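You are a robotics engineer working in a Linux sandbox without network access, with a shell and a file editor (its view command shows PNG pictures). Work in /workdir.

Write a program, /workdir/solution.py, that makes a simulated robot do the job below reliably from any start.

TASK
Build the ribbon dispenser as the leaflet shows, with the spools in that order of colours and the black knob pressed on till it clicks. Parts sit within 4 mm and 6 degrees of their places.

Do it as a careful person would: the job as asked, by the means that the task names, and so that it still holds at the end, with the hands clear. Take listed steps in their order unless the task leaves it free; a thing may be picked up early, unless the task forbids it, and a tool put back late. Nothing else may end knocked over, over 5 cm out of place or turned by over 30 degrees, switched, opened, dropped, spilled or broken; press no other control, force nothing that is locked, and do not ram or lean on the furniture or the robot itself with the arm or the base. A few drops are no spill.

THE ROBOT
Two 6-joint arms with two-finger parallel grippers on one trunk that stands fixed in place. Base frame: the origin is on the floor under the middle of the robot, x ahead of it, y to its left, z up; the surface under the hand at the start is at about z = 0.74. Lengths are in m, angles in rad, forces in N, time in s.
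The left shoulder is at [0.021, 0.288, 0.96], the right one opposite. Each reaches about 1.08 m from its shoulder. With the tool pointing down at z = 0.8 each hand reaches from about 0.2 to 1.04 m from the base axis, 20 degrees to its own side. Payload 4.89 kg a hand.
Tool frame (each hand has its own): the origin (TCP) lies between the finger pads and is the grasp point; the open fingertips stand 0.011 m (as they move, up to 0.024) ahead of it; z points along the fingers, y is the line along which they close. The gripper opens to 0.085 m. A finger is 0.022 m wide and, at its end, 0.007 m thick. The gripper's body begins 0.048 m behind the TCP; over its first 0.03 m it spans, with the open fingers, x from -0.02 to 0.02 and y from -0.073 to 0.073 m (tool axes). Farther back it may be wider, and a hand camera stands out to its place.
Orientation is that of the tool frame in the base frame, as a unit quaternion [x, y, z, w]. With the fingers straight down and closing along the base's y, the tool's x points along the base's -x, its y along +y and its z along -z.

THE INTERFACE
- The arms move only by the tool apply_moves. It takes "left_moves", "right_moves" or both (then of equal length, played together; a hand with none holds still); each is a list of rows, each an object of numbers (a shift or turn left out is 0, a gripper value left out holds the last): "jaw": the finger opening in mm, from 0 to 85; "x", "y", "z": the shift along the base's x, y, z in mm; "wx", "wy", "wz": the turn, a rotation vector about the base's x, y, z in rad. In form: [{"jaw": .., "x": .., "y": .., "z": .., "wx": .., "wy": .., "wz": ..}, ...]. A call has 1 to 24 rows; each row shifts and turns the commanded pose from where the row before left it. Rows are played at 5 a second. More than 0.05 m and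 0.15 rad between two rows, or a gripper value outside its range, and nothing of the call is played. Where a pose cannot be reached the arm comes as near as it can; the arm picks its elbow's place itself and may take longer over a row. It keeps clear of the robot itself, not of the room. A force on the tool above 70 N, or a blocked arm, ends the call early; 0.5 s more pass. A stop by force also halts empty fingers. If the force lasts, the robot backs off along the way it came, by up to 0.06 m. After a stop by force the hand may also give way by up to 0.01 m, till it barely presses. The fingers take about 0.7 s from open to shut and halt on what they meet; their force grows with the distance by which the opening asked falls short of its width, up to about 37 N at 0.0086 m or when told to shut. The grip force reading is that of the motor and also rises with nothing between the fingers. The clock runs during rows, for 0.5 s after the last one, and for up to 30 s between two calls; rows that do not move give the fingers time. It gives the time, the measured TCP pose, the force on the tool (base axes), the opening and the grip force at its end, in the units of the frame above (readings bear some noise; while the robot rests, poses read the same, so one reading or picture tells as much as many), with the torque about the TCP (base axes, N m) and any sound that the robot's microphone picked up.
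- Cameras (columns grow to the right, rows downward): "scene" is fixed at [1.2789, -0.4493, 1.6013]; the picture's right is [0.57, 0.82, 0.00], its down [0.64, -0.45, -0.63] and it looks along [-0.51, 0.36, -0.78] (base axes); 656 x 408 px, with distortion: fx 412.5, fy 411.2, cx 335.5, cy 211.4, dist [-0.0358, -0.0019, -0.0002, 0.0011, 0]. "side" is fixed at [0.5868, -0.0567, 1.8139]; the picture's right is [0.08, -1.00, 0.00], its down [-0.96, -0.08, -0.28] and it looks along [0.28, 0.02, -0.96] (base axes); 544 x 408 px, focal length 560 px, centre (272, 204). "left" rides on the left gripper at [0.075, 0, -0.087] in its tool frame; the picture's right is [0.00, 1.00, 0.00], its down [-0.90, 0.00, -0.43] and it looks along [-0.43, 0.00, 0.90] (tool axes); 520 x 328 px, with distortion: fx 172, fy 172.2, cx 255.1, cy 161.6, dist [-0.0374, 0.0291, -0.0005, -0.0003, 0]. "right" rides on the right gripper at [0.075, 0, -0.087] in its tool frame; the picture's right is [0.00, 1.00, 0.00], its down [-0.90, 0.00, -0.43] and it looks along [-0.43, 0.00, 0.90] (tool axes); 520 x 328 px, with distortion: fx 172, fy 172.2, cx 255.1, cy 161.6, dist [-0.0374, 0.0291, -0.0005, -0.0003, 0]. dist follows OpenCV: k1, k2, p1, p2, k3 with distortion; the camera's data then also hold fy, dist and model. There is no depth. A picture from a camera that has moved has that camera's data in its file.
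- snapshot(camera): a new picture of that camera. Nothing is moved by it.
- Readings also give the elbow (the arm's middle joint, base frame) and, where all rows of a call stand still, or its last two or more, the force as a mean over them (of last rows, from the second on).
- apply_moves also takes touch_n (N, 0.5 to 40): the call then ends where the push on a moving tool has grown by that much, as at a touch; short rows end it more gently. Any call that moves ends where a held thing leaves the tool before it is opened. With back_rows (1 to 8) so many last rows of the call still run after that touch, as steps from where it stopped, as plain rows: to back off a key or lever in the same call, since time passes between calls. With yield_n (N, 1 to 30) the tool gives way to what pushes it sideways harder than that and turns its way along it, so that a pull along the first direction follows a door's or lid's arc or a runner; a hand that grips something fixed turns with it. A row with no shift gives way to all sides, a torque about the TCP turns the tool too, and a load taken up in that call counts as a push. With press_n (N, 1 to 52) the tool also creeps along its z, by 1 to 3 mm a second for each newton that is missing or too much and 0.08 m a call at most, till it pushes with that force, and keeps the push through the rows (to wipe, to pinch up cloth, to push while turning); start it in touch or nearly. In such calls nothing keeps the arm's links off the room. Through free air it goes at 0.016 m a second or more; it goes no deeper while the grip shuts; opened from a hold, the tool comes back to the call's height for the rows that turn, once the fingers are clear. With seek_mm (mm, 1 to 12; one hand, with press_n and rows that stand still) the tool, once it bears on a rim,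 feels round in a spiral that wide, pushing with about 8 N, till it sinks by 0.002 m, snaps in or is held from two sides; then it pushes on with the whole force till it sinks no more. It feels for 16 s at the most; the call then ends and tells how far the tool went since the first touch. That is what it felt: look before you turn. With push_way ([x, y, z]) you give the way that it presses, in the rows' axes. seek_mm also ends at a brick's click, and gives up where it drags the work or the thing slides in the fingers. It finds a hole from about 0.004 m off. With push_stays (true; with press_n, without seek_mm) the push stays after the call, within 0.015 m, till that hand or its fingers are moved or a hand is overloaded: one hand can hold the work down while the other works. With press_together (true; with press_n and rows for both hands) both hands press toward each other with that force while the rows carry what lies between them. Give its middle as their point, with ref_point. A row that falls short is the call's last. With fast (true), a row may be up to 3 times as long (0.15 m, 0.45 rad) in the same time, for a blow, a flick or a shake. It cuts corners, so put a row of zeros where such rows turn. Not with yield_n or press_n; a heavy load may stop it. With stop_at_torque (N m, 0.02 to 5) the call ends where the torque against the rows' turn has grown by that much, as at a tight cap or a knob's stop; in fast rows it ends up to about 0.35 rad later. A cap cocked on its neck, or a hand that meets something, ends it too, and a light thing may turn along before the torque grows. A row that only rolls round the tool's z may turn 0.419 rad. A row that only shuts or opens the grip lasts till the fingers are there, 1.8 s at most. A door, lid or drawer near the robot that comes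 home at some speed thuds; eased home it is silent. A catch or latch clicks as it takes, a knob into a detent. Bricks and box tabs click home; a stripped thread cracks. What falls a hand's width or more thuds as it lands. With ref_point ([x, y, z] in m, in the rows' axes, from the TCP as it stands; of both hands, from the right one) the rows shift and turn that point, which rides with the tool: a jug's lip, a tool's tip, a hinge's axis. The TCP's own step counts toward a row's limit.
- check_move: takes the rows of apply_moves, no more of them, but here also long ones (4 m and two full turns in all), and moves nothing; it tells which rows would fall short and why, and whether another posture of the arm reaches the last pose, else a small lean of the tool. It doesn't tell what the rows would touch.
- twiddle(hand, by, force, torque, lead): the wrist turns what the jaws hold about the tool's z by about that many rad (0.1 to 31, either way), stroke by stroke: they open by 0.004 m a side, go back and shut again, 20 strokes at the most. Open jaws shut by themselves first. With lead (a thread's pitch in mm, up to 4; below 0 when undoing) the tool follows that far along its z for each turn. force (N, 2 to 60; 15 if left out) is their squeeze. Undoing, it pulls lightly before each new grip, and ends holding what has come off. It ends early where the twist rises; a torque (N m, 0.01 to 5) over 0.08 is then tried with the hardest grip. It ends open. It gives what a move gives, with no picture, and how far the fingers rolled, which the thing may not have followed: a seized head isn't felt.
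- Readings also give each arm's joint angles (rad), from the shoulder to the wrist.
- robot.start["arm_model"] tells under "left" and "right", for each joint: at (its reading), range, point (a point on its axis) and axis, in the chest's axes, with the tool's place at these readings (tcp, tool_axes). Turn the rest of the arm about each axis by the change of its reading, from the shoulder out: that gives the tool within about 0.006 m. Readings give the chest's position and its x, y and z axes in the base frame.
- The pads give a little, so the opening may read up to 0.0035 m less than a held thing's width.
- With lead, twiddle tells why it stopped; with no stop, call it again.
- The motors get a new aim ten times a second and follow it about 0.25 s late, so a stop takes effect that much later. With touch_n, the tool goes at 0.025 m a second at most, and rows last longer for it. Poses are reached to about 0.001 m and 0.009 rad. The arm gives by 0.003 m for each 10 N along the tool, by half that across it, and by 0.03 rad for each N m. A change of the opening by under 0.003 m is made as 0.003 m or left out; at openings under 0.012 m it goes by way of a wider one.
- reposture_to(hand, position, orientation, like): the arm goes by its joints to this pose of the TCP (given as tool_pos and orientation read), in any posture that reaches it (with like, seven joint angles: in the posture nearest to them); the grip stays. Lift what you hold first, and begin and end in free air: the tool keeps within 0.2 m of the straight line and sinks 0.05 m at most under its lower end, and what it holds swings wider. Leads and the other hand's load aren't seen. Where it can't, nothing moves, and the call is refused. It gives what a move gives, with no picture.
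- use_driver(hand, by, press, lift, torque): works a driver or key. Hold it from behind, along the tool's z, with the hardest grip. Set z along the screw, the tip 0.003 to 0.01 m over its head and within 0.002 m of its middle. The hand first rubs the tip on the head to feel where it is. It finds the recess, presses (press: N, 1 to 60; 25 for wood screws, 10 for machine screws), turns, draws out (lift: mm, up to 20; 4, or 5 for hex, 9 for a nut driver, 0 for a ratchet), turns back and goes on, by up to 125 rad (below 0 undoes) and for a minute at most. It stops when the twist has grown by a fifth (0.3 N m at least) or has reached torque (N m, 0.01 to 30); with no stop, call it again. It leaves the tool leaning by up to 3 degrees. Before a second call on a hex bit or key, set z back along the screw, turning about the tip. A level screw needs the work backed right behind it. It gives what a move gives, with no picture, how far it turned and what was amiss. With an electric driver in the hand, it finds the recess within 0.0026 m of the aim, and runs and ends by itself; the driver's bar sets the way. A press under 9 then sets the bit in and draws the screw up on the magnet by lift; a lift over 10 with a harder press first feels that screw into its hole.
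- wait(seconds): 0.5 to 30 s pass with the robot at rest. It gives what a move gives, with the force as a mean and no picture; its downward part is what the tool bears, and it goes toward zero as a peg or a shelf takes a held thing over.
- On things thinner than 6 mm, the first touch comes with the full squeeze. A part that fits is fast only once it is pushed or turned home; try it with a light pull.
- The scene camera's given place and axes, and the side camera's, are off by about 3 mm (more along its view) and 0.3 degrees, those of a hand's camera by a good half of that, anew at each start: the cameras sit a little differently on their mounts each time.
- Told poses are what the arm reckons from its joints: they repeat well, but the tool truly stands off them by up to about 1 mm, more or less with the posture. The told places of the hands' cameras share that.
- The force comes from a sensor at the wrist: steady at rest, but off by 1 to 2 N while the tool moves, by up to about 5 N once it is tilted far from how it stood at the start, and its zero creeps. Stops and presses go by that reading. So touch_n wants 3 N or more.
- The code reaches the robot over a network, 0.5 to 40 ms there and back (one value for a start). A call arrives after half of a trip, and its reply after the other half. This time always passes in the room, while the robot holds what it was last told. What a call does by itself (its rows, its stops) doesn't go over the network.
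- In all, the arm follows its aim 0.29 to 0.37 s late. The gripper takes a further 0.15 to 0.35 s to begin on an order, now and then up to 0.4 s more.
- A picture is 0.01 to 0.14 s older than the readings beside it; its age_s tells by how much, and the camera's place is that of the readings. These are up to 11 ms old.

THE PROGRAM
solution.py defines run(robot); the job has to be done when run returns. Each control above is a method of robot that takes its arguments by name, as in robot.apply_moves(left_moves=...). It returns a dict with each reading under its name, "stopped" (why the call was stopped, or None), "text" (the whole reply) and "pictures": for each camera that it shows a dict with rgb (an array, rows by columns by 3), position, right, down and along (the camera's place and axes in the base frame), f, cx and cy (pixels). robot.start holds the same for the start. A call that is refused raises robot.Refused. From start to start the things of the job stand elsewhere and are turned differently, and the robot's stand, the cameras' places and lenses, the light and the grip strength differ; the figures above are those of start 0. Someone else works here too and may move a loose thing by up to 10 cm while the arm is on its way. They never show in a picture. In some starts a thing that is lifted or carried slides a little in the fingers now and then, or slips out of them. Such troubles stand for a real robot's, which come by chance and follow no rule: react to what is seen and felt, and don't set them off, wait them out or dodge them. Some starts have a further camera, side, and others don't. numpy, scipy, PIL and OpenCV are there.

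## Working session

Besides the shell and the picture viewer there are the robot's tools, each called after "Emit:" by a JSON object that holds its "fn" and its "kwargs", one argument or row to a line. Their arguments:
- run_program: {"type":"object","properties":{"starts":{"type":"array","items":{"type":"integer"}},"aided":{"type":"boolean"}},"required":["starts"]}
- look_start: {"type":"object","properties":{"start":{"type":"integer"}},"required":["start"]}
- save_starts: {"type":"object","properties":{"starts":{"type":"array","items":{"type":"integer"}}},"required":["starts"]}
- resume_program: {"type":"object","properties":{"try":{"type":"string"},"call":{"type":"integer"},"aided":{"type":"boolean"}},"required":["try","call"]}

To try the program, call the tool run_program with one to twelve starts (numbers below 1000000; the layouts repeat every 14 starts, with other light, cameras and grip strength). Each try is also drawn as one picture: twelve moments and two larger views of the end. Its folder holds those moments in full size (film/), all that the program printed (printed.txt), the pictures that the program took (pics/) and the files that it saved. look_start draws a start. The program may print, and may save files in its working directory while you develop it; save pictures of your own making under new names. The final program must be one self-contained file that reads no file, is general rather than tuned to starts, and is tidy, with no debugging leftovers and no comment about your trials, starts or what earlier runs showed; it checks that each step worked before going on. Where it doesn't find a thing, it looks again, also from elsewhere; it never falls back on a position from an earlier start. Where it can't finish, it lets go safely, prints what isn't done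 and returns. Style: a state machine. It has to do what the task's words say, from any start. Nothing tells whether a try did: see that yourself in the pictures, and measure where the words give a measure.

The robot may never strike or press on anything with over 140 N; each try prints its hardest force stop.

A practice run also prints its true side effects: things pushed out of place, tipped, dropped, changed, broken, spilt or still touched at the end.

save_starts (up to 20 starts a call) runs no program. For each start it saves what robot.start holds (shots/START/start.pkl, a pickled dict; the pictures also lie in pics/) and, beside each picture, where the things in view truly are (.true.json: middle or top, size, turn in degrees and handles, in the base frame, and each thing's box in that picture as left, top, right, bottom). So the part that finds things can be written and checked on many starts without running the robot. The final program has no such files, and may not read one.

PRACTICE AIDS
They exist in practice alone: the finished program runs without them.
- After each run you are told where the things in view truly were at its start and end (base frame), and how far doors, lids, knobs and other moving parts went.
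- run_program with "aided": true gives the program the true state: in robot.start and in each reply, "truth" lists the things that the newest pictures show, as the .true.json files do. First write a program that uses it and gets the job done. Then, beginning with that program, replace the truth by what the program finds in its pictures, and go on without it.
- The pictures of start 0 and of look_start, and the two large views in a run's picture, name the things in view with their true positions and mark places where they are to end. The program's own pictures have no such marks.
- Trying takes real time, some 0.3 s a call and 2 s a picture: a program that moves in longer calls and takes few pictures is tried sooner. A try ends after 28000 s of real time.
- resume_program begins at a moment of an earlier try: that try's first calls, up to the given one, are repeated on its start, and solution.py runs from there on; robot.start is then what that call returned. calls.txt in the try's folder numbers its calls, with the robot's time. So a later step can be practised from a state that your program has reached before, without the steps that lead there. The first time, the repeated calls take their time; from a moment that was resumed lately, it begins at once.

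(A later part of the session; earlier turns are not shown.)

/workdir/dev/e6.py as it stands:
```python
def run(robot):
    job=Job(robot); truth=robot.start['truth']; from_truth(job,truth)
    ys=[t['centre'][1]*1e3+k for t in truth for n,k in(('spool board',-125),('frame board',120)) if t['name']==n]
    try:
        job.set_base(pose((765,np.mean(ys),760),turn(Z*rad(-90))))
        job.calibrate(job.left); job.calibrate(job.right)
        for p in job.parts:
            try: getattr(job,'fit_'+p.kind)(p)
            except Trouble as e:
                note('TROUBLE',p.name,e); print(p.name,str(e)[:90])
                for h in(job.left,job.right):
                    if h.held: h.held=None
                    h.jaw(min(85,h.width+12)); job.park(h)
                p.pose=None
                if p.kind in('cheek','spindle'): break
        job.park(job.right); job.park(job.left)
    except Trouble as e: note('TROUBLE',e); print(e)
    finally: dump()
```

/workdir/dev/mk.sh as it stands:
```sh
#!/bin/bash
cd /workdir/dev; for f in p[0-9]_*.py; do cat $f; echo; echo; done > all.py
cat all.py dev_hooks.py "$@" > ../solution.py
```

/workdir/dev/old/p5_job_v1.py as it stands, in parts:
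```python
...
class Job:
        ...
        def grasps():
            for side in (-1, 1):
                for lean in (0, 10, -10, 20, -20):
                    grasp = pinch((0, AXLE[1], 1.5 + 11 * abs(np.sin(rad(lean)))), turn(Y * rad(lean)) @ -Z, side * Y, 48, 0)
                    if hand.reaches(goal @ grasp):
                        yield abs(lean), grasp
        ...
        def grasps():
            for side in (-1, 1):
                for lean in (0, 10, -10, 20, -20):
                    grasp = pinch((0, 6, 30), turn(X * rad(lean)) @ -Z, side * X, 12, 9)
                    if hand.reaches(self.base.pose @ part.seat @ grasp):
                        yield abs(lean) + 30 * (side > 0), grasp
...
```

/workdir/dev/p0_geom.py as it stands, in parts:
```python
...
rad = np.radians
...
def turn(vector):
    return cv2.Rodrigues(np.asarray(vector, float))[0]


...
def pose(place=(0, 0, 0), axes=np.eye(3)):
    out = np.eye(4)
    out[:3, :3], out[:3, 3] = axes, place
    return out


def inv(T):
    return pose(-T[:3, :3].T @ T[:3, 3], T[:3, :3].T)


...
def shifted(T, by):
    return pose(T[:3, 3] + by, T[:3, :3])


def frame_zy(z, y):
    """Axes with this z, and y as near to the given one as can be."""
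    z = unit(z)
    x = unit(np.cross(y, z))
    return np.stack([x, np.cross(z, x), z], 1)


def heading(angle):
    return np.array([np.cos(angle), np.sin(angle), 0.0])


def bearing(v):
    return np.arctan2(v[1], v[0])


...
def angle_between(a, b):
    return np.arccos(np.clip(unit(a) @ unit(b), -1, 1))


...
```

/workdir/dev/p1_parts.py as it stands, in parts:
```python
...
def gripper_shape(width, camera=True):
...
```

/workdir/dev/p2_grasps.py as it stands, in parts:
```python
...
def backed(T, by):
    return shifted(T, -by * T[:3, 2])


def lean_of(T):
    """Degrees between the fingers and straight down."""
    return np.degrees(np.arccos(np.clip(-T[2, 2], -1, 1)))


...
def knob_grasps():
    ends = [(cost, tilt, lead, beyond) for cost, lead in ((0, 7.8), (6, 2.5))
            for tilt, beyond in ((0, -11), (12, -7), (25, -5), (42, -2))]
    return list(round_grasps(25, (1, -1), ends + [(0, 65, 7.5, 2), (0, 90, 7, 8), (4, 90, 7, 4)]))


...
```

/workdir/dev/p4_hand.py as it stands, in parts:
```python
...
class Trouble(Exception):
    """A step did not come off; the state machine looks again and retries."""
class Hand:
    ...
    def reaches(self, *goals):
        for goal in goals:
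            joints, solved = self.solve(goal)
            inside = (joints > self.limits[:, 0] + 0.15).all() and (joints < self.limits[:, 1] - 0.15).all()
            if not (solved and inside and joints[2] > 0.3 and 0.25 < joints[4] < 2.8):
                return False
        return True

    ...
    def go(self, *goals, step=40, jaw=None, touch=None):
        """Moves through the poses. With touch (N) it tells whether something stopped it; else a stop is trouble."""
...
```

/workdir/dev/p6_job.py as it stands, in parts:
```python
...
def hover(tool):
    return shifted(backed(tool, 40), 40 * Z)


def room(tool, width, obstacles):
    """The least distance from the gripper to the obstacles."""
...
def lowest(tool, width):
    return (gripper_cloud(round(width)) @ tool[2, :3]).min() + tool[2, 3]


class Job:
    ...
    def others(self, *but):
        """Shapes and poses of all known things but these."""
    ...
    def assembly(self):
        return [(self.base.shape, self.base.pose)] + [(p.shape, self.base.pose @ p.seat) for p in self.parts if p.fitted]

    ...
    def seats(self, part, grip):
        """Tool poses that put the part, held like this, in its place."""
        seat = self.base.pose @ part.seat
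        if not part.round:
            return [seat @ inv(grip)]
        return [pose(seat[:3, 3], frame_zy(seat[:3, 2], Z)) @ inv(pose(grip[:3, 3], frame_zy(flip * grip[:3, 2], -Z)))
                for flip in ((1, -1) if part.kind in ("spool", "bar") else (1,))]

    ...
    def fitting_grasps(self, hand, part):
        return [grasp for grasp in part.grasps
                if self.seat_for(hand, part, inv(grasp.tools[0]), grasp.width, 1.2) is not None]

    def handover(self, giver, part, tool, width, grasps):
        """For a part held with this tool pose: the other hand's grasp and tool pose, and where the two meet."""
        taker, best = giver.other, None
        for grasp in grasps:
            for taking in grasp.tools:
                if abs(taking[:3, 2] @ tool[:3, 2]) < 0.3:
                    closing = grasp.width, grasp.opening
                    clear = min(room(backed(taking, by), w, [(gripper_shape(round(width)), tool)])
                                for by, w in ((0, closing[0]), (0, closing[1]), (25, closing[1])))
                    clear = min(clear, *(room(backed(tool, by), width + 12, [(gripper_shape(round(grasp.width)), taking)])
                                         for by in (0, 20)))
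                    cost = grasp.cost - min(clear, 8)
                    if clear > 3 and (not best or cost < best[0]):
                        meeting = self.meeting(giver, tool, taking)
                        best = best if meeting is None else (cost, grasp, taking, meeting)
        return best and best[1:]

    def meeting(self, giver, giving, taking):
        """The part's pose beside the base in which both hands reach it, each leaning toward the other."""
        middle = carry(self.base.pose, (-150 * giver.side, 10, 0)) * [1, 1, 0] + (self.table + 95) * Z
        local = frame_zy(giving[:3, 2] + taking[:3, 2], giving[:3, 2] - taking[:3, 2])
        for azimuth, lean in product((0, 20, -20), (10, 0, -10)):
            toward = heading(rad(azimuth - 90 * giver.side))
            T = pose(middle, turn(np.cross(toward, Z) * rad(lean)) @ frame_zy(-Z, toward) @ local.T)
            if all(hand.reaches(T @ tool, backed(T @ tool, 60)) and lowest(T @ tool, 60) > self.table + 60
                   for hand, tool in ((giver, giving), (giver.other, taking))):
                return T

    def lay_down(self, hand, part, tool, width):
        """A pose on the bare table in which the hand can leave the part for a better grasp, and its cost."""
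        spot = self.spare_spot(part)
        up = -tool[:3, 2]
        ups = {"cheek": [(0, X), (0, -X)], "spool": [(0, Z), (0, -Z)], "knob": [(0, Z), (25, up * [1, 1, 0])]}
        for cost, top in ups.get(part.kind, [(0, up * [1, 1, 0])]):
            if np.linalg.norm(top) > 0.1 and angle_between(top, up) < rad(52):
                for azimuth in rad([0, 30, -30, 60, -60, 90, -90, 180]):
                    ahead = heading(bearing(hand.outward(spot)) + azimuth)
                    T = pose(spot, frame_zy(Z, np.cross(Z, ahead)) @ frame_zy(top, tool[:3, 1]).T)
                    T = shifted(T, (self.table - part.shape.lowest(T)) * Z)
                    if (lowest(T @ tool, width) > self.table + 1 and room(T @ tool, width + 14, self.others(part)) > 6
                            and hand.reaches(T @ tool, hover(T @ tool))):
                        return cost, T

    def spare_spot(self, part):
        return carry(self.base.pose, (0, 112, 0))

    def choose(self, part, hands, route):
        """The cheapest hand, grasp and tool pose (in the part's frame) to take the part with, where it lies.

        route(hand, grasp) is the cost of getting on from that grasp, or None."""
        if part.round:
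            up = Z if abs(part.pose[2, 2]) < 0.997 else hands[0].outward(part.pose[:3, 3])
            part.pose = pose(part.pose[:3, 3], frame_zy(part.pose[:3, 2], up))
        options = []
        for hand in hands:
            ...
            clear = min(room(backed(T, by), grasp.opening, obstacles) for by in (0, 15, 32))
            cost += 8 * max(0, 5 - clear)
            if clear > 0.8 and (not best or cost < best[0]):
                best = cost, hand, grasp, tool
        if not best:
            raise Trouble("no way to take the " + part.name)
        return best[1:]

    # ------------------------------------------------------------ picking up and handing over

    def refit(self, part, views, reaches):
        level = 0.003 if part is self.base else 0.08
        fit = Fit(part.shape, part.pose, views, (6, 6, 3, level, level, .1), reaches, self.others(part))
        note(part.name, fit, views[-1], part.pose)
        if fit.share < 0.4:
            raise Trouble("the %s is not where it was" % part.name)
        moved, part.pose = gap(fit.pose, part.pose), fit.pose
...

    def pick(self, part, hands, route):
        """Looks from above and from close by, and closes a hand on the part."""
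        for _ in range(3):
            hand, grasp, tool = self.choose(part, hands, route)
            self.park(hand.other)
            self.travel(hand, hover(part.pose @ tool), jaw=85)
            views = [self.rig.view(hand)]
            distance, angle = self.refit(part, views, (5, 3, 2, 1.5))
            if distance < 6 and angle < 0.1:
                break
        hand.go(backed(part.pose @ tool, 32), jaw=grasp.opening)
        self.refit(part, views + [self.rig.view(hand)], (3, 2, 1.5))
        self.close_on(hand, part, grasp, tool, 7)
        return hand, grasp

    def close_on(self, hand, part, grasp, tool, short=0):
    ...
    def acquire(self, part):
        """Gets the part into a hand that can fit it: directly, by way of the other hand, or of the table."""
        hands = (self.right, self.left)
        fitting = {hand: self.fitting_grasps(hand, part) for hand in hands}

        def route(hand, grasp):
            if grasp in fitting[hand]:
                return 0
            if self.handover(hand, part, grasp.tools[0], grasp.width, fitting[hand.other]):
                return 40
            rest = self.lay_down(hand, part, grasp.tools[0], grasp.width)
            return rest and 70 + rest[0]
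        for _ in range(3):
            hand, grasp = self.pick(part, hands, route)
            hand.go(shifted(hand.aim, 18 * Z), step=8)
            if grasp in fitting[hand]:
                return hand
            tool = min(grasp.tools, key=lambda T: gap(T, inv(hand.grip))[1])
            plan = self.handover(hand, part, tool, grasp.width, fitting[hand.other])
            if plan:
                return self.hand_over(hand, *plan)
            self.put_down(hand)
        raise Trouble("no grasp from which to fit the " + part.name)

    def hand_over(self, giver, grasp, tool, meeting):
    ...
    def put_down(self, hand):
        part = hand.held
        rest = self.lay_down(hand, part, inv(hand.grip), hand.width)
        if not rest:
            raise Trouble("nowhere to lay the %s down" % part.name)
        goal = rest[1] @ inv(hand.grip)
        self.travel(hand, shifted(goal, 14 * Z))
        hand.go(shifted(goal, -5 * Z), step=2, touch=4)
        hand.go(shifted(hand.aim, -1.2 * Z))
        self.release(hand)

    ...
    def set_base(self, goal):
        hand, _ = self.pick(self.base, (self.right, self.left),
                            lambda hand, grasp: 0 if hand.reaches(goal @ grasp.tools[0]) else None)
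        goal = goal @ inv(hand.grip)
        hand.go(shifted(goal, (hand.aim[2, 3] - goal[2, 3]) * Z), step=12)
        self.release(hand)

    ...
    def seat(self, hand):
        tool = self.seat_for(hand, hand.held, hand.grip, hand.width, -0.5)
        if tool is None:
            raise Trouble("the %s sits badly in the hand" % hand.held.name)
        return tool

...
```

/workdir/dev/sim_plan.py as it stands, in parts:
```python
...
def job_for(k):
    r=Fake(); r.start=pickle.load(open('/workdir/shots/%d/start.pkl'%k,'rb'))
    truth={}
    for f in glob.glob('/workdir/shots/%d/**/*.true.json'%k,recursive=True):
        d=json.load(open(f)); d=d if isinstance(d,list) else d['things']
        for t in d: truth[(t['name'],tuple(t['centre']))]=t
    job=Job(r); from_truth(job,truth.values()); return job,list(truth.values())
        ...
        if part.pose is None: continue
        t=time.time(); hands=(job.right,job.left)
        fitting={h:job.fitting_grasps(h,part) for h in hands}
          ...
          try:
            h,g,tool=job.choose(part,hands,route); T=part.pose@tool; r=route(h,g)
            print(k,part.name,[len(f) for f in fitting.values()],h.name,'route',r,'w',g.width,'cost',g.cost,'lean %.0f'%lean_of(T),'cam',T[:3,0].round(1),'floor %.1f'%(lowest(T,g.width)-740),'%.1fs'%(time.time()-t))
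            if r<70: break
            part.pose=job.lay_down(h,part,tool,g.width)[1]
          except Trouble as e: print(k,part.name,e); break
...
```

```bash
cd /workdir/dev && python3 - <<'E'
s=open('p6_job.py').read()
a=s.index('    def handover('); b=s.index('    def meeting(')
s=s[:a]+'''    def handover(self, giver, tool, width, grasps):
        """For a part held with this tool pose: the other hand's grasp and tool pose, and where the two meet."""
        holding = [(gripper_shape(round(width)), tool)]
        for grasp in sorted(grasps, key=lambda grasp: grasp.cost):
            for taking in grasp.tools:
                crosswise = abs(taking[:3, 2] @ tool[:3, 2]) < 0.25 and abs(taking[:3, 1] @ tool[:3, 1]) < 0.13
                if (crosswise and all(room(backed(taking, by), opening, holding) > 3 for by, opening in
                                      ((0, grasp.width), (0, grasp.opening), (25, grasp.opening)))
                        and all(room(backed(tool, by), width + 12, [(gripper_shape(round(grasp.width)), taking)]) > 3
                                for by in (0, 20))):
                    meeting = self.meeting(giver, tool, taking)
                    if meeting is not None:
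                        return grasp, taking, meeting

'''+s[b:]
a=s.index('    def choose('); b=s.index('    # ------------------------------------------------------------ picking up and')
s=s[:a]+'''    def routes(self, part):
        """The ways from a grasp to the part's seat, each with its cost and a test of whether it is open."""
        fitting = {hand: self.fitting_grasps(hand, part) for hand in (self.left, self.right)}
        routes = [("fit", 0, lambda hand, grasp: grasp in fitting[hand])]
        if part.kind in ("cheek", "spool"):
            routes.append(("hand over", 40, lambda hand, grasp: self.handover(
                hand, grasp.tools[0], grasp.width, fitting[hand.other])))
        for cost, on_side in ((70, False), (95, True)):
            routes.append(("lay down", cost, lambda hand, grasp, on_side=on_side: self.rest_pose(
                hand, part, grasp.tools[0], grasp.width, on_side) is not None))
        return [(name, cost, lru_cache(None)(test)) for name, cost, test in routes], fitting

    def choose(self, part, routes):
        """The cheapest route, hand, grasp and tool pose (in the part's frame) to take the part where it lies."""
        if part.round:
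            up = Z if abs(part.pose[2, 2]) < 0.997 else X
            part.pose = pose(part.pose[:3, 3], frame_zy(part.pose[:3, 2], up))
        options = []
        for hand, grasp in product((self.right, self.left), part.grasps):
            outward, far = hand.outward(part.pose[:3, 3]), np.linalg.norm((part.pose[:3, 3] - hand.pivots[0])[:2])
            for tool in grasp.tools:
                T = part.pose @ tool
                if lean_of(T) < 52 and far < 1100:
                    cost = grasp.cost + 0.7 * lean_of(T) + 3 * (1 + T[:3, 0] @ outward) + far / 40
                    options += [(cost + extra, route, is_open, hand, grasp, tool) for route, extra, is_open in routes]
        obstacles, best = self.others(part) + self.fixtures, None
        for cost, route, is_open, hand, grasp, tool in sorted(options, key=lambda option: option[0]):
            if best and cost > best[0]:
                break
            T = part.pose @ tool
            floor = min(lowest(T, grasp.width), lowest(T, grasp.opening)) - self.table
            cost += 10 * (floor < 7)
            if floor < 0.8 or (best and cost > best[0]) or not is_open(hand, grasp) or not hand.reaches(T, hover(T)):
                continue
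            clear = min(room(backed(T, by), grasp.opening, obstacles) for by in (0, 15, 32))
            cost += 8 * max(0, 5 - clear)
            if clear > 0.8 and (not best or cost < best[0]):
                best = cost, route, hand, grasp, tool
        if not best:
            raise Trouble("no way to take the " + part.name)
        return best[1:]

'''+s[b:]
a=s.index('    def lay_down('); b=s.index('    def spare_spot(')
s=s[:a]+'''    def rest_pose(self, hand, part, tool, width, on_side):
        """A pose on the bare table in which the hand can leave the part: on its face, or on its side to roll."""
        spot, up = self.spare_spot(part), -tool[:3, 2]
        faces = {"cheek": (X, -X), "spool": (Z, -Z), "knob": (Z,)}.get(part.kind, ())
        for top in [up * [1, 1, 0]] * (part.kind in ("knob", "spindle", "bar")) if on_side else faces:
            if np.linalg.norm(top) > 0.1 and angle_between(top, up) < rad(52):
                for azimuth in rad([0, 30, -30, 60, -60, 90, -90, 180]):
                    ahead = heading(bearing(hand.outward(spot)) + azimuth)
                    T = pose(spot, frame_zy(Z, np.cross(Z, ahead)) @ frame_zy(top, tool[:3, 1]).T)
                    T = shifted(T, (self.table - part.shape.lowest(T)) * Z)
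                    if (lowest(T @ tool, width) > self.table + 1 and room(T @ tool, width + 14, self.others(part)) > 6
                            and hand.reaches(T @ tool, hover(T @ tool))):
                        return T

'''+s[b:]
s=s.replace('''    def pick(self, part, hands, route):''','''    def pick(self, part, routes):''').replace("hand, grasp, tool = self.choose(part, hands, route)","route, hand, grasp, tool = self.choose(part, routes)").replace("        return hand, grasp\n","        return route, hand, grasp, tool\n")
a=s.index('        hands = (self.right, self.left)\n        fitting'); b=s.index('        raise Trouble("no grasp from which')
s=s[:a]+'''        routes, fitting = self.routes(part)
        for _ in range(3):
            route, hand, grasp, tool = self.pick(part, routes)
            hand.go(shifted(hand.aim, 18 * Z), step=8)
            if route == "fit":
                return hand
            if route == "hand over":
                return self.hand_over(hand, *self.handover(hand, tool, grasp.width, fitting[hand.other]))
            self.put_down(hand)
'''+s[b:]
s=s.replace('''        rest = self.lay_down(hand, part, inv(hand.grip), hand.width)
        if not rest:
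            raise Trouble("nowhere to lay the %s down" % part.name)
        goal = rest[1] @ inv(hand.grip)
''','''        rests = (self.rest_pose(hand, part, inv(hand.grip), hand.width, on_side) for on_side in (False, True))
        rest = next((T for T in rests if T is not None), None)
        if rest is None:
            raise Trouble("nowhere to lay the %s down" % part.name)
        goal = rest @ inv(hand.grip)
''')
s=s.replace('''        hand, _ = self.pick(self.base, (self.right, self.left),
                            lambda hand, grasp: 0 if hand.reaches(goal @ grasp.tools[0]) else None)''','''        hand = self.pick(self.base, [("slide", 0, lambda hand, grasp: hand.reaches(goal @ grasp.tools[0]))])[1]''')
open('p6_job.py','w').write(s)
s=open('p2_grasps.py').read()
s=s.replace("((0, 7.8), (6, 2.5))","((0, 7.8), (12, 2.5))")
open('p2_grasps.py','w').write(s)
s=open('sim_plan.py').read()
a=s.index('        t=time.time(); hands'); b=s.index('        for rep')
s=s[:a]+"        t=time.time(); routes,fitting=job.routes(part)\n"+s[b:]
s=s.replace("h,g,tool=job.choose(part,hands,route); T=part.pose@tool; r=route(h,g)","r,h,g,tool=job.choose(part,routes); T=part.pose@tool").replace("if r<70: break","if r!='lay down': break").replace("job.lay_down(h,part,tool,g.width)[1]","[T for T in (job.rest_pose(h,part,tool,g.width,o) for o in(False,True)) if T is not None][0]")
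open('sim_plan.py','w').write(s)
E
./mk.sh e6.py; python3 sim_plan.py 0; python3 - <<'E'
exec(open('/workdir/dev/sim_plan.py').read().split("if __name__")[0])
job,_=job_for(0); job.base.pose=pose((765,-30,760),turn(Z*rad(-90)))
for p in job.parts[:-1]: p.fitted=True
g=job.bar.grasps[0]
for T in job.seats(job.bar,inv(g.tools[0])):
    print(T.round(1),[round(room(T,17,[o]),1) for o in job.assembly()],job.right.reaches(T),lowest(T,12))
E
```

```text
0 left cheek [30, 26] right route fit w 12 cost 0 lean 0 cam [-1. -0.  0.] floor 39.0 0.7s
0 right cheek [22, 28] right route fit w 12 cost 0 lean 0 cam [-1. -0.  0.] floor 39.0 0.7s
0 purple spool [8, 8] left route hand over w 52 cost 0 lean 0 cam [-1.   0.3  0. ] floor 9.0 0.6s
0 teal spool [12, 12] left route hand over w 52 cost 0 lean 0 cam [-1.   0.3  0. ] floor 9.0 0.5s
0 yellow spool [12, 12] left route hand over w 52 cost 0 lean 0 cam [-1.  0.  0.] floor 9.0 0.5s
0 pink spool [12, 12] left route hand over w 52 cost 0 lean 0 cam [-1.   0.3  0. ] floor 7.0 0.6s
0 red spool [8, 8] left route hand over w 52 cost 0 lean 0 cam [-1.   0.3  0. ] floor 9.0 0.4s
0 spindle [0, 6] right route fit w 24 cost 0 lean 0 cam [-0. -1. -0.] floor 12.0 0.2s
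0 knob [12, 0] right route lay down w 25 cost 0 lean 0 cam [-1.  0.  0.] floor 8.2 0.2s
0 knob [12, 0] left route fit w 25 cost 0 lean 25 cam [-0.9  0.  -0.4] floor 2.0 0.3s
0 guide bar [0, 0] right route lay down w 12 cost 0 lean 0 cam [-0. -1.  0.] floor 14.5 0.2s
0 guide bar [0, 0] right route lay down w 12 cost 0 lean 0 cam [-0.9 -0.4  0. ] floor 2.9 0.3s
[[ -0.    1.    0.  735.8]
 [  1.    0.   -0.  -30. ]
 [ -0.    0.   -1.  797. ]
 [  0.    0.    0.    1. ]] [np.float64(5.6), np.float64(52.9), np.float64(52.9), 99, np.float64(3.7), np.float64(0.5), np.float64(3.7), 99, np.float64(20.3), 99] True 772.5
[[  0.   -1.   -0.  735.8]
 [ -1.   -0.    0.  -30. ]
 [ -0.    0.   -1.  797. ]
 [  0.    0.    0.    1. ]] [np.float64(5.6), np.float64(52.9), np.float64(52.9), 99, np.float64(3.7), np.float64(0.5), np.float64(3.7), 99, np.float64(20.3), 99] True 772.5
```

```bash
cd /workdir/dev && python3 - <<'E'
s=open('p6_job.py').read()
s=s.replace('''        return [pose(seat[:3, 3], frame_zy(seat[:3, 2], Z)) @ inv''','''        up = Z - 0.33 * (part.kind == "bar") * self.base.pose[:3, 1]
        return [pose(seat[:3, 3], frame_zy(seat[:3, 2], up)) @ inv''')
open('p6_job.py','w').write(s)
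E
./mk.sh e6.py; python3 sim_plan.py 0 | tail -1
```

```text
0 guide bar [12, 12] right route fit w 12 cost 0 lean 0 cam [-0. -1.  0.] floor 14.5 0.4s
```

Emit:
{"fn": "run_program", "kwargs": {
  "starts": [1,2,3,4,5,6],
  "aided": true
}}

```text
start 1: the program ran to its end; ended at 446 s after 310 calls; force stops 0; side effects: none; picture: runs/007_start1/film.png
truly, at the start (base frame, m): dispenser base middle [0.85, -0.004, 0.755], turned -123.0 degrees; purple satin spool middle [0.759, 0.358, 0.757], turned -90.0 degrees; teal satin spool middle [0.788, 0.177, 0.755], turned -164.0 degrees; yellow satin spool middle [0.88, 0.397, 0.757], turned -86.0 degrees; pink satin spool middle [0.758, 0.274, 0.757], turned -90.0 degrees; red satin spool middle [0.889, 0.254, 0.756], turned 125.0 degrees; beech cheek middle [0.849, -0.172, 0.777], turned -88.0 degrees; beech cheek middle [0.85, -0.232, 0.777], turned -88.0 degrees; spindle middle [0.77, -0.255, 0.76], turned 2.0 degrees; brass guide bar middle [0.716, -0.256, 0.76], turned -178.0 degrees; end knob middle [0.981, -0.303, 0.75], turned -173.0 degrees; spool board middle [0.801, 0.315, 0.743], turned -90.0 degrees; frame board middle [0.801, -0.259, 0.749], turned -88.0 degrees
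truly, at the end (base frame, m): dispenser base middle [0.765, 0.026, 0.755], turned -90.0 degrees; purple satin spool middle [0.781, 0.079, 0.786], turned 0.0 degrees; teal satin spool middle [0.782, 0.052, 0.786], turned 0.0 degrees; yellow satin spool middle [0.783, 0.026, 0.786], turned 179.0 degrees; pink satin spool middle [0.781, 0.0, 0.785], turned 0.0 degrees; red satin spool middle [0.782, -0.026, 0.785], turned 0.0 degrees; beech cheek middle [0.766, 0.096, 0.777], turned -90.0 degrees; beech cheek middle [0.766, -0.044, 0.777], turned -90.0 degrees; spindle middle [0.805, -0.159, 0.753], turned -153.0 degrees; brass guide bar middle [0.716, -0.255, 0.76], turned -178.0 degrees; end knob middle [0.981, -0.303, 0.75], turned -173.0 degrees; spool board middle [0.801, 0.315, 0.743], turned -90.0 degrees; frame board middle [0.801, -0.258, 0.749], turned -88.0 degrees
spindle the base is not where it was

start 2: the program ran to its end; ended at 112 s after 77 calls; force stops 0; side effects: none; picture: runs/007_start2/film.png
truly, at the start (base frame, m): dispenser base middle [0.803, -0.048, 0.755], turned -87.0 degrees; purple satin spool middle [0.775, 0.291, 0.757], turned -80.0 degrees; teal satin spool middle [0.787, 0.099, 0.754], turned -75.0 degrees; yellow satin spool middle [0.788, 0.364, 0.757], turned 16.0 degrees; pink satin spool middle [0.87, 0.104, 0.751], turned 121.0 degrees; red satin spool middle [0.918, 0.257, 0.755], turned 153.0 degrees; beech cheek middle [0.857, -0.232, 0.777], turned -90.0 degrees; beech cheek middle [0.857, -0.292, 0.777], turned -90.0 degrees; spindle middle [0.776, -0.312, 0.76], turned 0.0 degrees; brass guide bar middle [0.722, -0.312, 0.76], turned -180.0 degrees; end knob middle [0.661, -0.294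, 0.75], turned 62.0 degrees; spool board middle [0.824, 0.257, 0.743], turned -80.0 degrees; frame board middle [0.807, -0.317, 0.749], turned -90.0 degrees
truly, at the end (base frame, m): dispenser base middle [0.766, -0.034, 0.755], turned -90.0 degrees; purple satin spool middle [0.775, 0.291, 0.757], turned -80.0 degrees; teal satin spool middle [0.787, 0.099, 0.754], turned -75.0 degrees; yellow satin spool middle [0.788, 0.364, 0.757], turned 16.0 degrees; pink satin spool middle [0.87, 0.104, 0.751], turned 121.0 degrees; red satin spool middle [0.918, 0.257, 0.755], turned 153.0 degrees; beech cheek middle [0.767, 0.036, 0.777], turned -90.0 degrees; beech cheek middle [0.817, -0.147, 0.771], turned -90.0 degrees; spindle middle [0.776, -0.313, 0.76], turned 0.0 degrees; brass guide bar middle [0.722, -0.312, 0.76], turned 180.0 degrees; end knob middle [0.661, -0.294, 0.75], turned 62.0 degrees; frame board middle [0.807, -0.317, 0.749], turned -90.0 degrees; spool board middle [0.824, 0.257, 0.743], turned -80.0 degrees
right cheek right hand: stopped in row 11 (right hand): the held thing left the tool; the commanded po

start 3: the program ran to its end; ended at 432 s after 298 calls; force stops 0; side effects: none; picture: runs/007_start3/film.png
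truly, at the start (base frame, m): dispenser base middle [0.837, -0.081, 0.755], turned 156.0 degrees; purple satin spool middle [0.76, 0.245, 0.757], turned -90.0 degrees; teal satin spool middle [0.822, 0.061, 0.755], turned 13.0 degrees; yellow satin spool middle [0.844, 0.287, 0.757], turned -90.0 degrees; pink satin spool middle [0.711, 0.101, 0.756], turned 125.0 degrees; red satin spool middle [0.844, 0.203, 0.757], turned -90.0 degrees; beech cheek middle [0.823, -0.288, 0.777], turned -80.0 degrees; beech cheek middle [0.834, -0.347, 0.777], turned -80.0 degrees; spindle middle [0.757, -0.381, 0.76], turned 10.0 degrees; brass guide bar middle [0.704, -0.39, 0.76], turned -170.0 degrees; end knob middle [0.984, -0.451, 0.75], turned -69.0 degrees; frame board middle [0.789, -0.38, 0.749], turned -80.0 degrees; spool board middle [0.802, 0.203, 0.743], turned -90.0 degrees
truly, at the end (base frame, m): dispenser base middle [0.765, -0.092, 0.755], turned -91.0 degrees; purple satin spool middle [0.782, -0.039, 0.786], turned -1.0 degrees; teal satin spool middle [0.782, -0.067, 0.785], turned 179.0 degrees; yellow satin spool middle [0.781, -0.092, 0.786], turned -1.0 degrees; pink satin spool middle [0.781, -0.118, 0.786], turned -1.0 degrees; red satin spool middle [0.782, -0.145, 0.786], turned 179.0 degrees; beech cheek middle [0.767, -0.022, 0.777], turned -91.0 degrees; beech cheek middle [0.765, -0.162, 0.777], turned -91.0 degrees; spindle middle [0.778, -0.273, 0.762], turned -14.0 degrees; brass guide bar middle [0.704, -0.39, 0.76], turned -170.0 degrees; end knob middle [0.984, -0.451, 0.75], turned -69.0 degrees; frame board middle [0.789, -0.38, 0.749], turned -80.0 degrees; spool board middle [0.802, 0.203, 0.743], turned -90.0 degrees
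spindle the base is not where it was

start 4: the program ran to its end; ended at 420 s after 280 calls; force stops 0; side effects: none; picture: runs/007_start4/film.png
truly, at the start (base frame, m): dispenser base middle [0.824, -0.044, 0.755], turned 18.0 degrees; purple satin spool middle [0.773, 0.291, 0.757], turned -93.0 degrees; teal satin spool middle [0.845, 0.148, 0.757], turned 97.0 degrees; yellow satin spool middle [0.828, 0.36, 0.757], turned 15.0 degrees; pink satin spool middle [0.723, 0.177, 0.757], turned -179.0 degrees; red satin spool middle [0.919, 0.265, 0.754], turned -60.0 degrees; beech cheek middle [0.844, -0.237, 0.777], turned -100.0 degrees; beech cheek middle [0.834, -0.296, 0.777], turned -100.0 degrees; spindle middle [0.751, -0.302, 0.76], turned -10.0 degrees; brass guide bar middle [0.697, -0.292, 0.76], turned 170.0 degrees; end knob middle [0.866, -0.352, 0.756], turned -134.0 degrees; frame board middle [0.78, -0.312, 0.749], turned -100.0 degrees; spool board middle [0.812, 0.247, 0.743], turned -93.0 degrees
truly, at the end (base frame, m): dispenser base middle [0.764, -0.036, 0.755], turned -90.0 degrees; purple satin spool middle [0.812, 0.211, 0.757], turned -93.0 degrees; teal satin spool middle [0.78, -0.01, 0.786], turned 180.0 degrees; yellow satin spool middle [0.782, -0.036, 0.786], turned -180.0 degrees; pink satin spool middle [0.781, -0.062, 0.785], turned 0.0 degrees; red satin spool middle [0.781, -0.09, 0.786], turned -180.0 degrees; beech cheek middle [0.765, 0.034, 0.777], turned -89.0 degrees; beech cheek middle [0.766, -0.107, 0.777], turned -90.0 degrees; spindle middle [0.781, -0.222, 0.754], turned 15.0 degrees; brass guide bar middle [0.697, -0.293, 0.76], turned 170.0 degrees; end knob middle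 [0.865, -0.353, 0.756], turned -134.0 degrees; frame board middle [0.78, -0.313, 0.749], turned -100.0 degrees; spool board middle [0.812, 0.247, 0.743], turned -93.0 degrees
purple spool the fingers did not close on the purple spool
spindle the base is not where it was

start 5: the program ran to its end; ended at 28 s after 16 calls; force stops 0; side effects: none; picture: runs/007_start5/film.png
truly, at the start (base frame, m): dispenser base middle [0.838, 0.03, 0.755], turned -107.0 degrees; purple satin spool middle [0.804, 0.399, 0.757], turned -67.0 degrees; teal satin spool middle [0.894, 0.219, 0.757], turned -90.0 degrees; yellow satin spool middle [0.901, 0.379, 0.757], turned 8.0 degrees; pink satin spool middle [0.777, 0.187, 0.757], turned 3.0 degrees; red satin spool middle [0.983, 0.296, 0.751], turned -11.0 degrees; beech cheek middle [0.884, -0.177, 0.777], turned -91.0 degrees; beech cheek middle [0.883, -0.237, 0.777], turned -91.0 degrees; spindle middle [0.802, -0.255, 0.76], turned -1.0 degrees; brass guide bar middle [0.748, -0.254, 0.76], turned 179.0 degrees; end knob middle [1.025, -0.294, 0.75], turned -156.0 degrees; frame board middle [0.833, -0.261, 0.749], turned -91.0 degrees
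truly, at the end (base frame, m): dispenser base middle [0.764, -0.142, 0.755], turned -90.0 degrees; purple satin spool middle [0.804, 0.399, 0.757], turned -67.0 degrees; teal satin spool middle [0.894, 0.219, 0.757], turned -90.0 degrees; yellow satin spool middle [0.901, 0.379, 0.757], turned 8.0 degrees; pink satin spool middle [0.777, 0.187, 0.757], turned 3.0 degrees; red satin spool middle [0.983, 0.296, 0.751], turned -11.0 degrees; beech cheek middle [0.863, -0.272, 0.777], turned -89.0 degrees; beech cheek middle [0.864, -0.332, 0.777], turned -89.0 degrees; spindle middle [0.783, -0.354, 0.76], turned 1.0 degrees; brass guide bar middle [0.729, -0.355, 0.76], turned -179.0 degrees; end knob middle [1.025, -0.294, 0.75], turned -156.0 degrees; frame board middle [0.815, -0.358, 0.749], turned -89.0 degrees; leaflet middle [1.119, 0.001, 0.873], turned -84.0 degrees
left hand: out of reach

start 6: the program ran to its end; ended at 24 s after 15 calls; force stops 0; side effects: none; picture: runs/007_start6/film.png
truly, at the start (base frame, m): dispenser base middle [0.887, -0.028, 0.755], turned -30.0 degrees; purple satin spool middle [0.815, 0.358, 0.757], turned -118.0 degrees; teal satin spool middle [0.896, 0.151, 0.754], turned -92.0 degrees; yellow satin spool middle [0.899, 0.379, 0.757], turned -87.0 degrees; pink satin spool middle [0.8, 0.145, 0.754], turned 27.0 degrees; red satin spool middle [0.952, 0.299, 0.755], turned 167.0 degrees; beech cheek middle [0.913, -0.189, 0.777], turned -87.0 degrees; beech cheek middle [0.916, -0.249, 0.777], turned -87.0 degrees; spindle middle [0.836, -0.273, 0.76], turned 3.0 degrees; brass guide bar middle [0.782, -0.275, 0.76], turned -177.0 degrees; end knob middle [0.72, -0.26, 0.75], turned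 65.0 degrees; frame board middle [0.867, -0.276, 0.749], turned -87.0 degrees
truly, at the end (base frame, m): dispenser base middle [0.765, -0.156, 0.755], turned -90.0 degrees; purple satin spool middle [0.815, 0.358, 0.757], turned -118.0 degrees; teal satin spool middle [0.896, 0.151, 0.754], turned -92.0 degrees; yellow satin spool middle [0.899, 0.379, 0.757], turned -87.0 degrees; pink satin spool middle [0.8, 0.145, 0.754], turned 27.0 degrees; red satin spool middle [0.952, 0.299, 0.755], turned 167.0 degrees; beech cheek middle [0.884, -0.275, 0.777], turned -79.0 degrees; beech cheek middle [0.895, -0.334, 0.777], turned -79.0 degrees; spindle middle [0.819, -0.369, 0.76], turned 11.0 degrees; brass guide bar middle [0.766, -0.379, 0.76], turned -169.0 degrees; end knob middle [0.708, -0.266, 0.75], turned 46.0 degrees; frame board middle [0.851, -0.368, 0.749], turned -79.0 degrees; leaflet middle [1.136, 0.037, 0.873], turned -86.0 degrees
no way for the left hand to turn
```

```bash
cd /workdir; grep -v "settle" runs/007_start1/notes.txt | cut -c1-170 | sed -n '1,62p;118,200p'
```

```text
4 base share 0.95 n 949 at [849.7  -4.3 758.2] v0 d [-0.3 -0.3 -1.8] [-0.1 -0.1  0.2]
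6 base share 0.94 n 1767 at [849.4  -4.2 758.5] v1 d [-0.3  0.1  0.3] [-0.1 -0.1 -0. ]
11 closed base 47.9 [-1.   0.9  0.3] [-0.2  0.1 -0. ] lean 0
32 calibrate share 0.91 n 4612 at [765.6  26.2 759.5] v2 d [0.7 0.4 1. ] [0.1 0.1 0.1] [ 1.1  1.  -0.2] [-3.4 -2.6  0.5]
48 calibrate share 0.90 n 4574 at [765.3  26.1 759.7] v7 d [-0.3 -0.2  0.3] [0.2 0.1 0.1] [-1.   0.3 -1.4] [-4.1  2.4 -1.1]
55 left cheek share 0.82 n 134 at [ 848.7 -171.9  760. ] v12 d [-0.3  0.1  2. ] [ 0.7 -0.6  0. ]
56 left cheek share 0.84 n 286 at [ 848.5 -173.   760.6] v13 d [-0.2 -1.1  0.6] [-1.5 -0.1 -0.8]
62 closed left cheek 11.9 [-0.4  0.2  0. ] [-0.   0.2  0.6] lean 1
70 base share 0.93 n 848 at [765.8  25.5 759.7] v14 d [ 0.4 -0.5 -0.1] [-0.   0.1 -0.1]
70 base share 0.88 n 560 at [765.4  25.8 759.8] v15 d [-0.3  0.2  0.1] [-0.1  0.  -0. ]
70 held left cheek share 0.72 n 173 at [766.6  96.8 787.9] v15 d [ 0.6  0.  -0.9] [-0.1  0.   0.4]
73 base share 0.94 n 845 at [765.9  25.6 759.8] v16 d [0.1 0.  0.1] [0.  0.  0.1]
73 base share 0.88 n 546 at [765.5  26.3 759.9] v17 d [-0.4  0.8  0.1] [-0.2  0.  -0.1]
73 held left cheek share 0.80 n 191 at [766.8  96.2 777.5] v17 d [-0.3  0.1  0.6] [ 0.2  0.3 -0.2]
80 over [-0.7 -0.  16. ] [-2.9  0.8 -0.2]
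83 down True [-0.2  0.2  1. ] [-0.4 -0.4  1. ]
84 press {} [-0.3  0.3  0.9] [-1.9 -1.1  7.6] []
93 right cheek share 0.88 n 182 at [ 849.9 -231.1  760.5] v18 d [-0.1  0.9  2.5] [ 2.2 -0.2  0.6]
95 right cheek share 0.88 n 321 at [ 849.9 -231.4  762.2] v19 d [-0.1 -0.2  1.7] [-0.3 -0.6 -0.1]
101 closed right cheek 11.9 [ 0.2 -0.6  0.6] [-0.3 -0.  -0.1] lean 2
108 base share 0.93 n 747 at [765.5  26.4 760.4] v20 d [-0.4  0.9  0.6] [0.  0.1 0. ]
108 base share 0.84 n 732 at [765.8  26.3 759.1] v21 d [ 0.4 -0.1 -1.3] [ 0.   0.1 -0.1]
108 held right cheek share 0.77 n 190 at [767.6 -44.  785.2] v21 d [ 0.6  0.2 -1.1] [-0.3 -0.3 -0. ]
111 base share 0.91 n 742 at [765.2  26.3 760.5] v22 d [-0.3 -0.1  0.1] [-0.  0.  0.]
111 base share 0.82 n 681 at [765.9  26.2 759. ] v23 d [ 0.7 -0.1 -1.4] [-0.   0.1 -0.2]
111 held right cheek share 0.79 n 197 at [766.5 -43.8 774.5] v23 d [-0.4  0.1 -0.1] [-0.   0.5  0. ]
114 over [ 0.1 -0.1 13.6] [ 2.3  5.  -1.9]
117 down True [0.5 0.1 1.8] [-0.4 -0.6  1.9]
118 press {} [0.2 0.2 1.5] [-2.5 -1.2  8.5] []
127 purple spool share 0.98 n 225 at [758.6 358.1 758.9] v24 d [-0.4  0.1  1.9] [0.3 0.1 0. ]
128 purple spool share 0.97 n 451 at [758.7 358.2 758.5] v25 d [ 0.1  0.1 -0.4] [-0.2 -0.4  0. ]
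133 closed purple spool 51.8 [0.9 0.1 0.3] [-0.1  0.4 -0.5] lean 0
145 held purple spool share 0.85 n 385 at [773.4 176.2 834.4] v27 d [-1.2 -1.  -1.5] [ 1.1 -0.5  0.7]
152 closed purple spool 51.8 [-1.  -1.6  0.9] [ 1.3 -0.5  0.2] lean 36
164 base share 0.93 n 701 at [765.1  26.4 759.4] v28 d [-0.   0.1 -1.1] [ 0.  -0.2  0.1]
164 base share 0.78 n 614 at [765.6  26.3 759.2] v29 d [ 0.4 -0.1 -0.2] [-0.   0.1 -0.2]
164 held purple spool share 0.86 n 355 at [783.1  76.2 843.8] v29 d [-0.2 -0.3  0.7] [-0.8  0.   0.4]
168 base share 0.93 n 586 at [765.2  26.  759.7] v30 d [ 0.1 -0.4  0.3] [ 0.  -0.2 -0. ]
168 base share 0.89 n 507 at [765.3  26.6 760.1] v31 d [0.1 0.6 0.3] [-0.1  0.1 -0.2]
168 held purple spool share 0.83 n 256 at [783.3  76.  798. ] v31 d [ 0.1 -0.4  0.9] [ 0.6  0.  -0. ]
171 over [-0.1  0.2 10.5] [-2.4  0.   2.8]
174 down True [-0.5  0.3  1.2] [-0.1  0.4  0.8]
175 press {} [-0.4  0.4  1.1] [-1.  -0.9  7.4] []
184 teal spool share 0.90 n 208 at [788.7 177.2 754.9] v32 d [ 0.7  0.2 -0.1] [ 9.1 -1.9  0.1]
187 teal spool share 0.89 n 216 at [788.1 177.4 755.6] v33 d [-0.5  0.2  0.7] [1.2 1.3 0.4]
189 teal spool share 0.92 n 451 at [788.3 177.4 755.8] v34 d [ 0.2 -0.   0.2] [ 0.5  0.3 -0.2]
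195 closed teal spool 51.8 [ 1.1  0.1 -0.3] [ 0.1 -0.8  0.5] lean 2
204 held teal spool share 0.83 n 376 at [774.2 177.8 833.3] v36 d [ 0.3  0.4 -0.9] [-1.1 -0.5  1.5]
211 closed teal spool 51.5 [-1.6 -1.3  0.6] [ 0.1 -0.3  0.4] lean 34
219 base share 0.93 n 668 at [765.2  26.3 759.7] v37 d [-0.   0.3 -0.1] [-0.2 -0.2  0.1]
219 base share 0.83 n 587 at [765.7  26.3 759.2] v38 d [ 0.5  0.  -0.4] [-0.   0.1 -0.3]
219 held teal spool share 0.88 n 323 at [783.7  50.7 844.7] v38 d [-0.3 -1.5  1.8] [-0.6  0.   0.6]
223 base share 0.94 n 519 at [765.   26.1 759.8] v39 d [-0.2 -0.3  0.1] [ 0.1 -0.1 -0. ]
223 base share 0.88 n 495 at [765.7  26.4 759.9] v40 d [0.7 0.3 0.1] [-0.1  0.1 -0.3]
223 held teal spool share 0.81 n 206 at [783.5  52.7 798.7] v40 d [ 0.1 -0.3  1. ] [-0.1  0.  -0.5]
229 over [ 0.4  0.5 10.5] [-5.5 -0.  -2.6]
232 down True [-0.2  0.  -0. ] [0.4 0.5 1.5]
233 press {} [-0.1  0.  -0.1] [-1.4 -0.6  8. ] []
242 yellow spool share 0.97 n 223 at [880.3 397.5 758.2] v41 d [0.3 0.5 1.2] [ 0.3 -0.2 -0. ]
244 yellow spool share 0.98 n 454 at [880.2 397.5 758. ] v42 d [-0.1 -0.  -0.2] [-0.2 -0.2 -0. ]
251 closed yellow spool 51.8 [0.3 0.6 0.5] [-0.3 -0.4  0.6] lean 0
263 held yellow spool share 0.84 n 375 at [771.9 175.6 833.5] v44 d [-1.1 -0.3 -0.6] [ 0.5 -0.3  0.4]
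```

```bash
cd /workdir && for k in 1 3 4; do grep -n -A14 "spindle share" runs/007_start$k/notes.txt | grep -v settle| cut -c1-170 | tail -12; echo; done; grep -h -E "^[0-9]+ (over|down|press|again|TROUBLE|   !)" runs/007_start[1234]/notes.txt | cut -c1-150 | awk '/over/{printf "\n%s",$0;next}{printf " | %s",$0}' | sed 's/  */ /g' | cut -c1-210; echo; grep settle runs/007_start1/notes.txt | sed 's/ *settle//' | tr '\n' ' ' | sed 's/  */ /g' | cut -c1-1500
```

```text
169:421 spindle share 0.93 n 229 at [ 770.  -252.1  760.8] v68 d [-0.   2.9  0.8] [ 2.2  0.1 -0.4]
170:423 spindle share 0.88 n 431 at [ 769.8 -252.1  761.8] v69 d [-0.2 -0.   1. ] [0.4 0.  0.1]
174-429 closed spindle 23.8 [ 0.2 -0.4  0.5] [ 0.1 -0.8  0.5] lean 3
175-437 base share 0.00 n 0 at [764.9  26.  759.7] v70 d [ 0.  -0.3 -0. ] [ 0.  0. -0.]
176-437 TROUBLE spindle the base is not where it was

164:408 spindle share 0.90 n 180 at [ 757.3 -381.1  756.7] v66 d [ 0.3 -0.1 -3.3] [-0.  -0.   0.1]
165:410 spindle share 0.89 n 339 at [ 757.2 -380.5  756.9] v67 d [-0.1  0.6  0.2] [-1.3 -0.2  0. ]
169-416 closed spindle 23.7 [-0.4 -0.1  0.3] [ 0.1 -0.   0.7] lean 1
170-423 base share 0.00 n 0 at [764.3 -92.1 759.9] v68 d [0. 0. 0.] [0. 0. 0.]
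171-423 TROUBLE spindle the base is not where it was

152:395 spindle share 0.92 n 225 at [ 751.4 -300.3  758.7] v59 d [ 0.4  1.7 -1.3] [ 2.6 -0.5 -0.4]
153:397 spindle share 0.85 n 417 at [ 751.3 -300.9  760. ] v60 d [-0.1 -0.6  1.3] [-0.6  0.1  0. ]
158-404 closed spindle 23.1 [ 0.  -0.4  1.1] [ 0.   0.1 -0.1] lean 2
159-411 base share 0.00 n 0 at [764.4 -35.7 759.5] v61 d [-0.   0.1  0. ] [-0. -0.  0.]
160-411 TROUBLE spindle the base is not where it was


80 over [-0.7 -0. 16. ] [-2.9 0.8 -0.2] | 83 down True [-0.2 0.2 1. ] [-0.4 -0.4 1. ] | 84 press {} [-0.3 0.3 0.9] [-1.9 -1.1 7.6] []
114 over [ 0.1 -0.1 13.6] [ 2.3 5. -1.9] | 117 down True [0.5 0.1 1.8] [-0.4 -0.6 1.9] | 118 press {} [0.2 0.2 1.5] [-2.5 -1.2 8.5] []
171 over [-0.1 0.2 10.5] [-2.4 0. 2.8] | 174 down True [-0.5 0.3 1.2] [-0.1 0.4 0.8] | 175 press {} [-0.4 0.4 1.1] [-1. -0.9 7.4] []
229 over [ 0.4 0.5 10.5] [-5.5 -0. -2.6] | 232 down True [-0.2 0. -0. ] [0.4 0.5 1.5] | 233 press {} [-0.1 0. -0.1] [-1.4 -0.6 8. ] []
293 over [-0.2 -0.1 10.1] [-3. 4.3 -1.2] | 295 down True [-0. -0.1 1.2] [0.1 0.4 1.7] | 297 press {} [ 0.1 -0.1 1.1] [-1.5 -0.7 8.2] []
348 over [-0.3 -0.3 10.5] [ 6.7 0. -5.5] | 350 down True [-0. -0.2 -0.2] [0.4 0.3 1.2] | 352 press {} [ 0.2 -0.1 -0.3] [-0.9 -0.4 7.8] [] | 400 again [ 0.6 2.4 50.4]
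406 over [ 0.1 -0.1 14.4] [-4.5 1.4 0.7] | 408 down False [-0.2 -0.5 -0.7] [-0.2 -3.5 6.1] | 410 press {} [-0.2 -0.5 -0.8] [-0.9 -3.6 8.2] [] | 437 TROUBLE spindle the base is not where it was
81 over [ 0.1 -0.5 16.7] [ 3.5 1.6 -1.4] | 84 down True [-0. -0.6 0.5] [-0.4 -0.8 1.2] | 85 press {} [ 0.1 -0.6 0.4] [-2. -1. 7.8] [] | 105 ! ['stopped in row 11 (right hand): the held thing left the tool; the 
74 over [-0.1 0.2 17.3] [-0.1 -1.4 -3.1] | 76 down True [-0.1 -0.2 12.1] [-0.5 -0.2 0.6] | 77 press {} [-0.1 -0.3 7. ] [-0.4 -0.7 0.2] [] | 77 ! ['the right tool went since the first touch: [-0.0012, -0.0021, -
124 over [ 0.1 0. 13.4] [-6.3 10.9 13.8] | 127 down True [-0.1 0.6 1.1] [-1. 0. 0.6] | 128 press {} [-0.4 0.6 0.7] [-3.6 -0.6 8. ] []
178 over [ 0.1 -0.5 11.1] [-3.8 7. -0. ] | 180 down True [-0.2 0.1 0. ] [0.4 0. 1.2] | 181 press {} [-0.1 0.2 -0.1] [-1.5 -0.8 7.9] []
235 over [ 0.1 -0.6 9.6] [-3.3 -0.1 2.6] | 237 down True [-0. -0.7 -0.2] [-0.2 -0.1 1.4] | 238 press {} [-0. -0.6 -0.3] [-2. -1.2 8.1] []
287 over [-0.2 -0.1 10.6] [ 6.4 -0.1 -3.5] | 289 down True [-0.1 -0.1 0. ] [0.5 0.2 1.5] | 290 press {} [ 0.1 0. -0.1] [-1.3 -0.5 8.4] []
342 over [-0.2 -0.1 9.3] [-2.8 8.5 1.2] | 345 down True [ 0.2 0.1 -0.4] [ 0.2 -0.2 1.4] | 346 press {} [ 0.3 0.2 -0.5] [-1.4 -0.7 8.5] []
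396 over [ 0.1 0.1 10.6] [ 1. 10.1 1.5] | 398 down True [ 0.4 0.1 -0.6] [-0.4 0.3 1.5] | 399 press {} [ 0.5 0.2 -0.8] [-2.3 -0.2 8.5] [] | 423 TROUBLE spindle the base is not where it was
82 over [ 0.1 -0.4 17.5] [-3.3 0.4 -3.9] | 84 down True [-0.3 0.1 12.5] [-1.1 0.5 1. ] | 85 press {} [-0.5 0.3 8.5] [-0.2 0.1 0.6] [] | 85 ! ['the right tool went since the first touch: [-0.0016, -0.0016, -0.00
140 over [ 0.1 0.1 12.2] [ 4.5 9.1 -7.4] | 142 down True [ 0.2 -0.2 0.9] [-0.6 0.5 1.3] | 143 press {} [ 0.1 -0.3 0.6] [-3.9 0.7 6.8] [] | 160 TROUBLE purple spool the fingers did not close on the purple spool
208 over [ 0.3 -0. 11.7] [-9.1 -7.1 -7.7] | 210 down True [ 0.4 -0.1 0. ] [0.1 0.2 1.6] | 211 press {} [ 0.5 -0. 0. ] [-1.8 -1. 8.2] []
266 over [0.3 0.1 8.8] [-2.6 4.2 3.5] | 268 down True [ 0.3 0.3 -0.1] [ 0. -0.4 1.2] | 269 press {} [ 0.3 0.4 -0.2] [-1.9 -0.9 8.1] []
324 over [ 0.1 -0.1 8.9] [ 3. 2.7 -1.1] | 326 down True [ 0.2 -0.3 0.3] [0.1 0.5 1.4] | 328 press {} [ 0.3 -0.2 0.1] [-1.9 -0.1 8.6] []
380 over [ 0.2 -0. 10.2] [ 0.4 2.2 -1.9] | 383 down True [0.6 0.8 0.5] [0.6 1. 1.7] | 384 press {} [0.5 0.7 0.4] [1.2 1.3 7.4] [] | 411 TROUBLE spindle the base is not where it was

7 [-0.2 -0.3 -0.3] 58 [-0.8 -0.8 1. ] 58 [-0.3 -0.4 -0. ] 75 [-0.3 0.2 0. ] 76 [-0.3 0.2 0. ] 76 [ 0.2 -0.8 0. ] 78 [-0.4 0.3 0. ] 78 [-0.4 0.3 0. ] 79 [ 0.8 -0.1 0. ] 96 [-0.5 -0.7 4. ] 97 [-0.1 0.6 1.7] 98 [-0.1 0.4 0.5] 113 [-0.7 -0.7 0. ] 114 [-0.1 0.1 0. ] 129 [-0.2 -0.4 -0.6] 146 [-0.7 -0.2 2.9] 147 [-0.7 -0.2 2.3] 148 [-0. 0.2 -0.1] 170 [-1.5 0.2 0. ] 170 [-0.4 0.7 0. ] 171 [ 0.1 -0.2 0. ] 190 [ 0.8 -1.3 0.8] 191 [ 0.3 -0.5 0.6] 205 [-0.9 -0.9 3.8] 206 [-0.6 0.9 1.6] 207 [-0.1 0.1 0.4] 224 [-1.8 -0.1 0. ] 225 [-0.4 -0.7 0. ] 226 [-0.4 -0.7 0. ] 227 [-0.1 1. 0. ] 228 [0.5 0.2 0. ] 228 [-0.4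 -0.5 0. ] 245 [ 1.6 -0.8 0.2] 246 [ 1.6 -0.8 0.1] 247 [-0. -0.5 0.4] 264 [-0.8 0.7 2.9] 266 [-0.3 0.3 1.5] 267 [ 0.4 -0.5 0.8] 268 [ 0.2 -0.2 1.2] 269 [ 0.3 -0.2 -0. ] 291 [-0.1 0.9 0. ] 292 [-0.1 0.7 0. ] 293 [0.2 0.1 0. ] 308 [ 0.8 0.2 -0.7] 309 [ 0.7 0.1 -0.8] 310 [ 0. -0.3 0.2] 323 [ 1.1 -1.4 3. ] 324 [ 0.3 -0.2 1.4] 325 [ 0.4 -0.3 0.9] 326 [-0.3 0.4 0.6] 343 [ 0. -1.2 0. ] 344 [ 0.9 -0.6 0. ] 344 [0.3 0.2 0. ] 345 [0.4 0.2 0. ] 346 [-0.5 -0.4 0. ] 347 [-0.6 -0.3 0. ] 364 [ 1.3 -0.4 -1. ] 365 [ 0.7 0.1 -0.8] 366 [-0.2 0. 0.4] 379 [ 0.1 -0.2 3.9] 380 [ 0.2 -0.3 1.8] 381 [-0.2 0.6 0. ] 406 [-0.1 0.1 -0. ] 424 [ 1.4 -0.9 4. ] 425 [0.8 0.1 1.5] 426 [-0.2 -0.4 0.2] 
```

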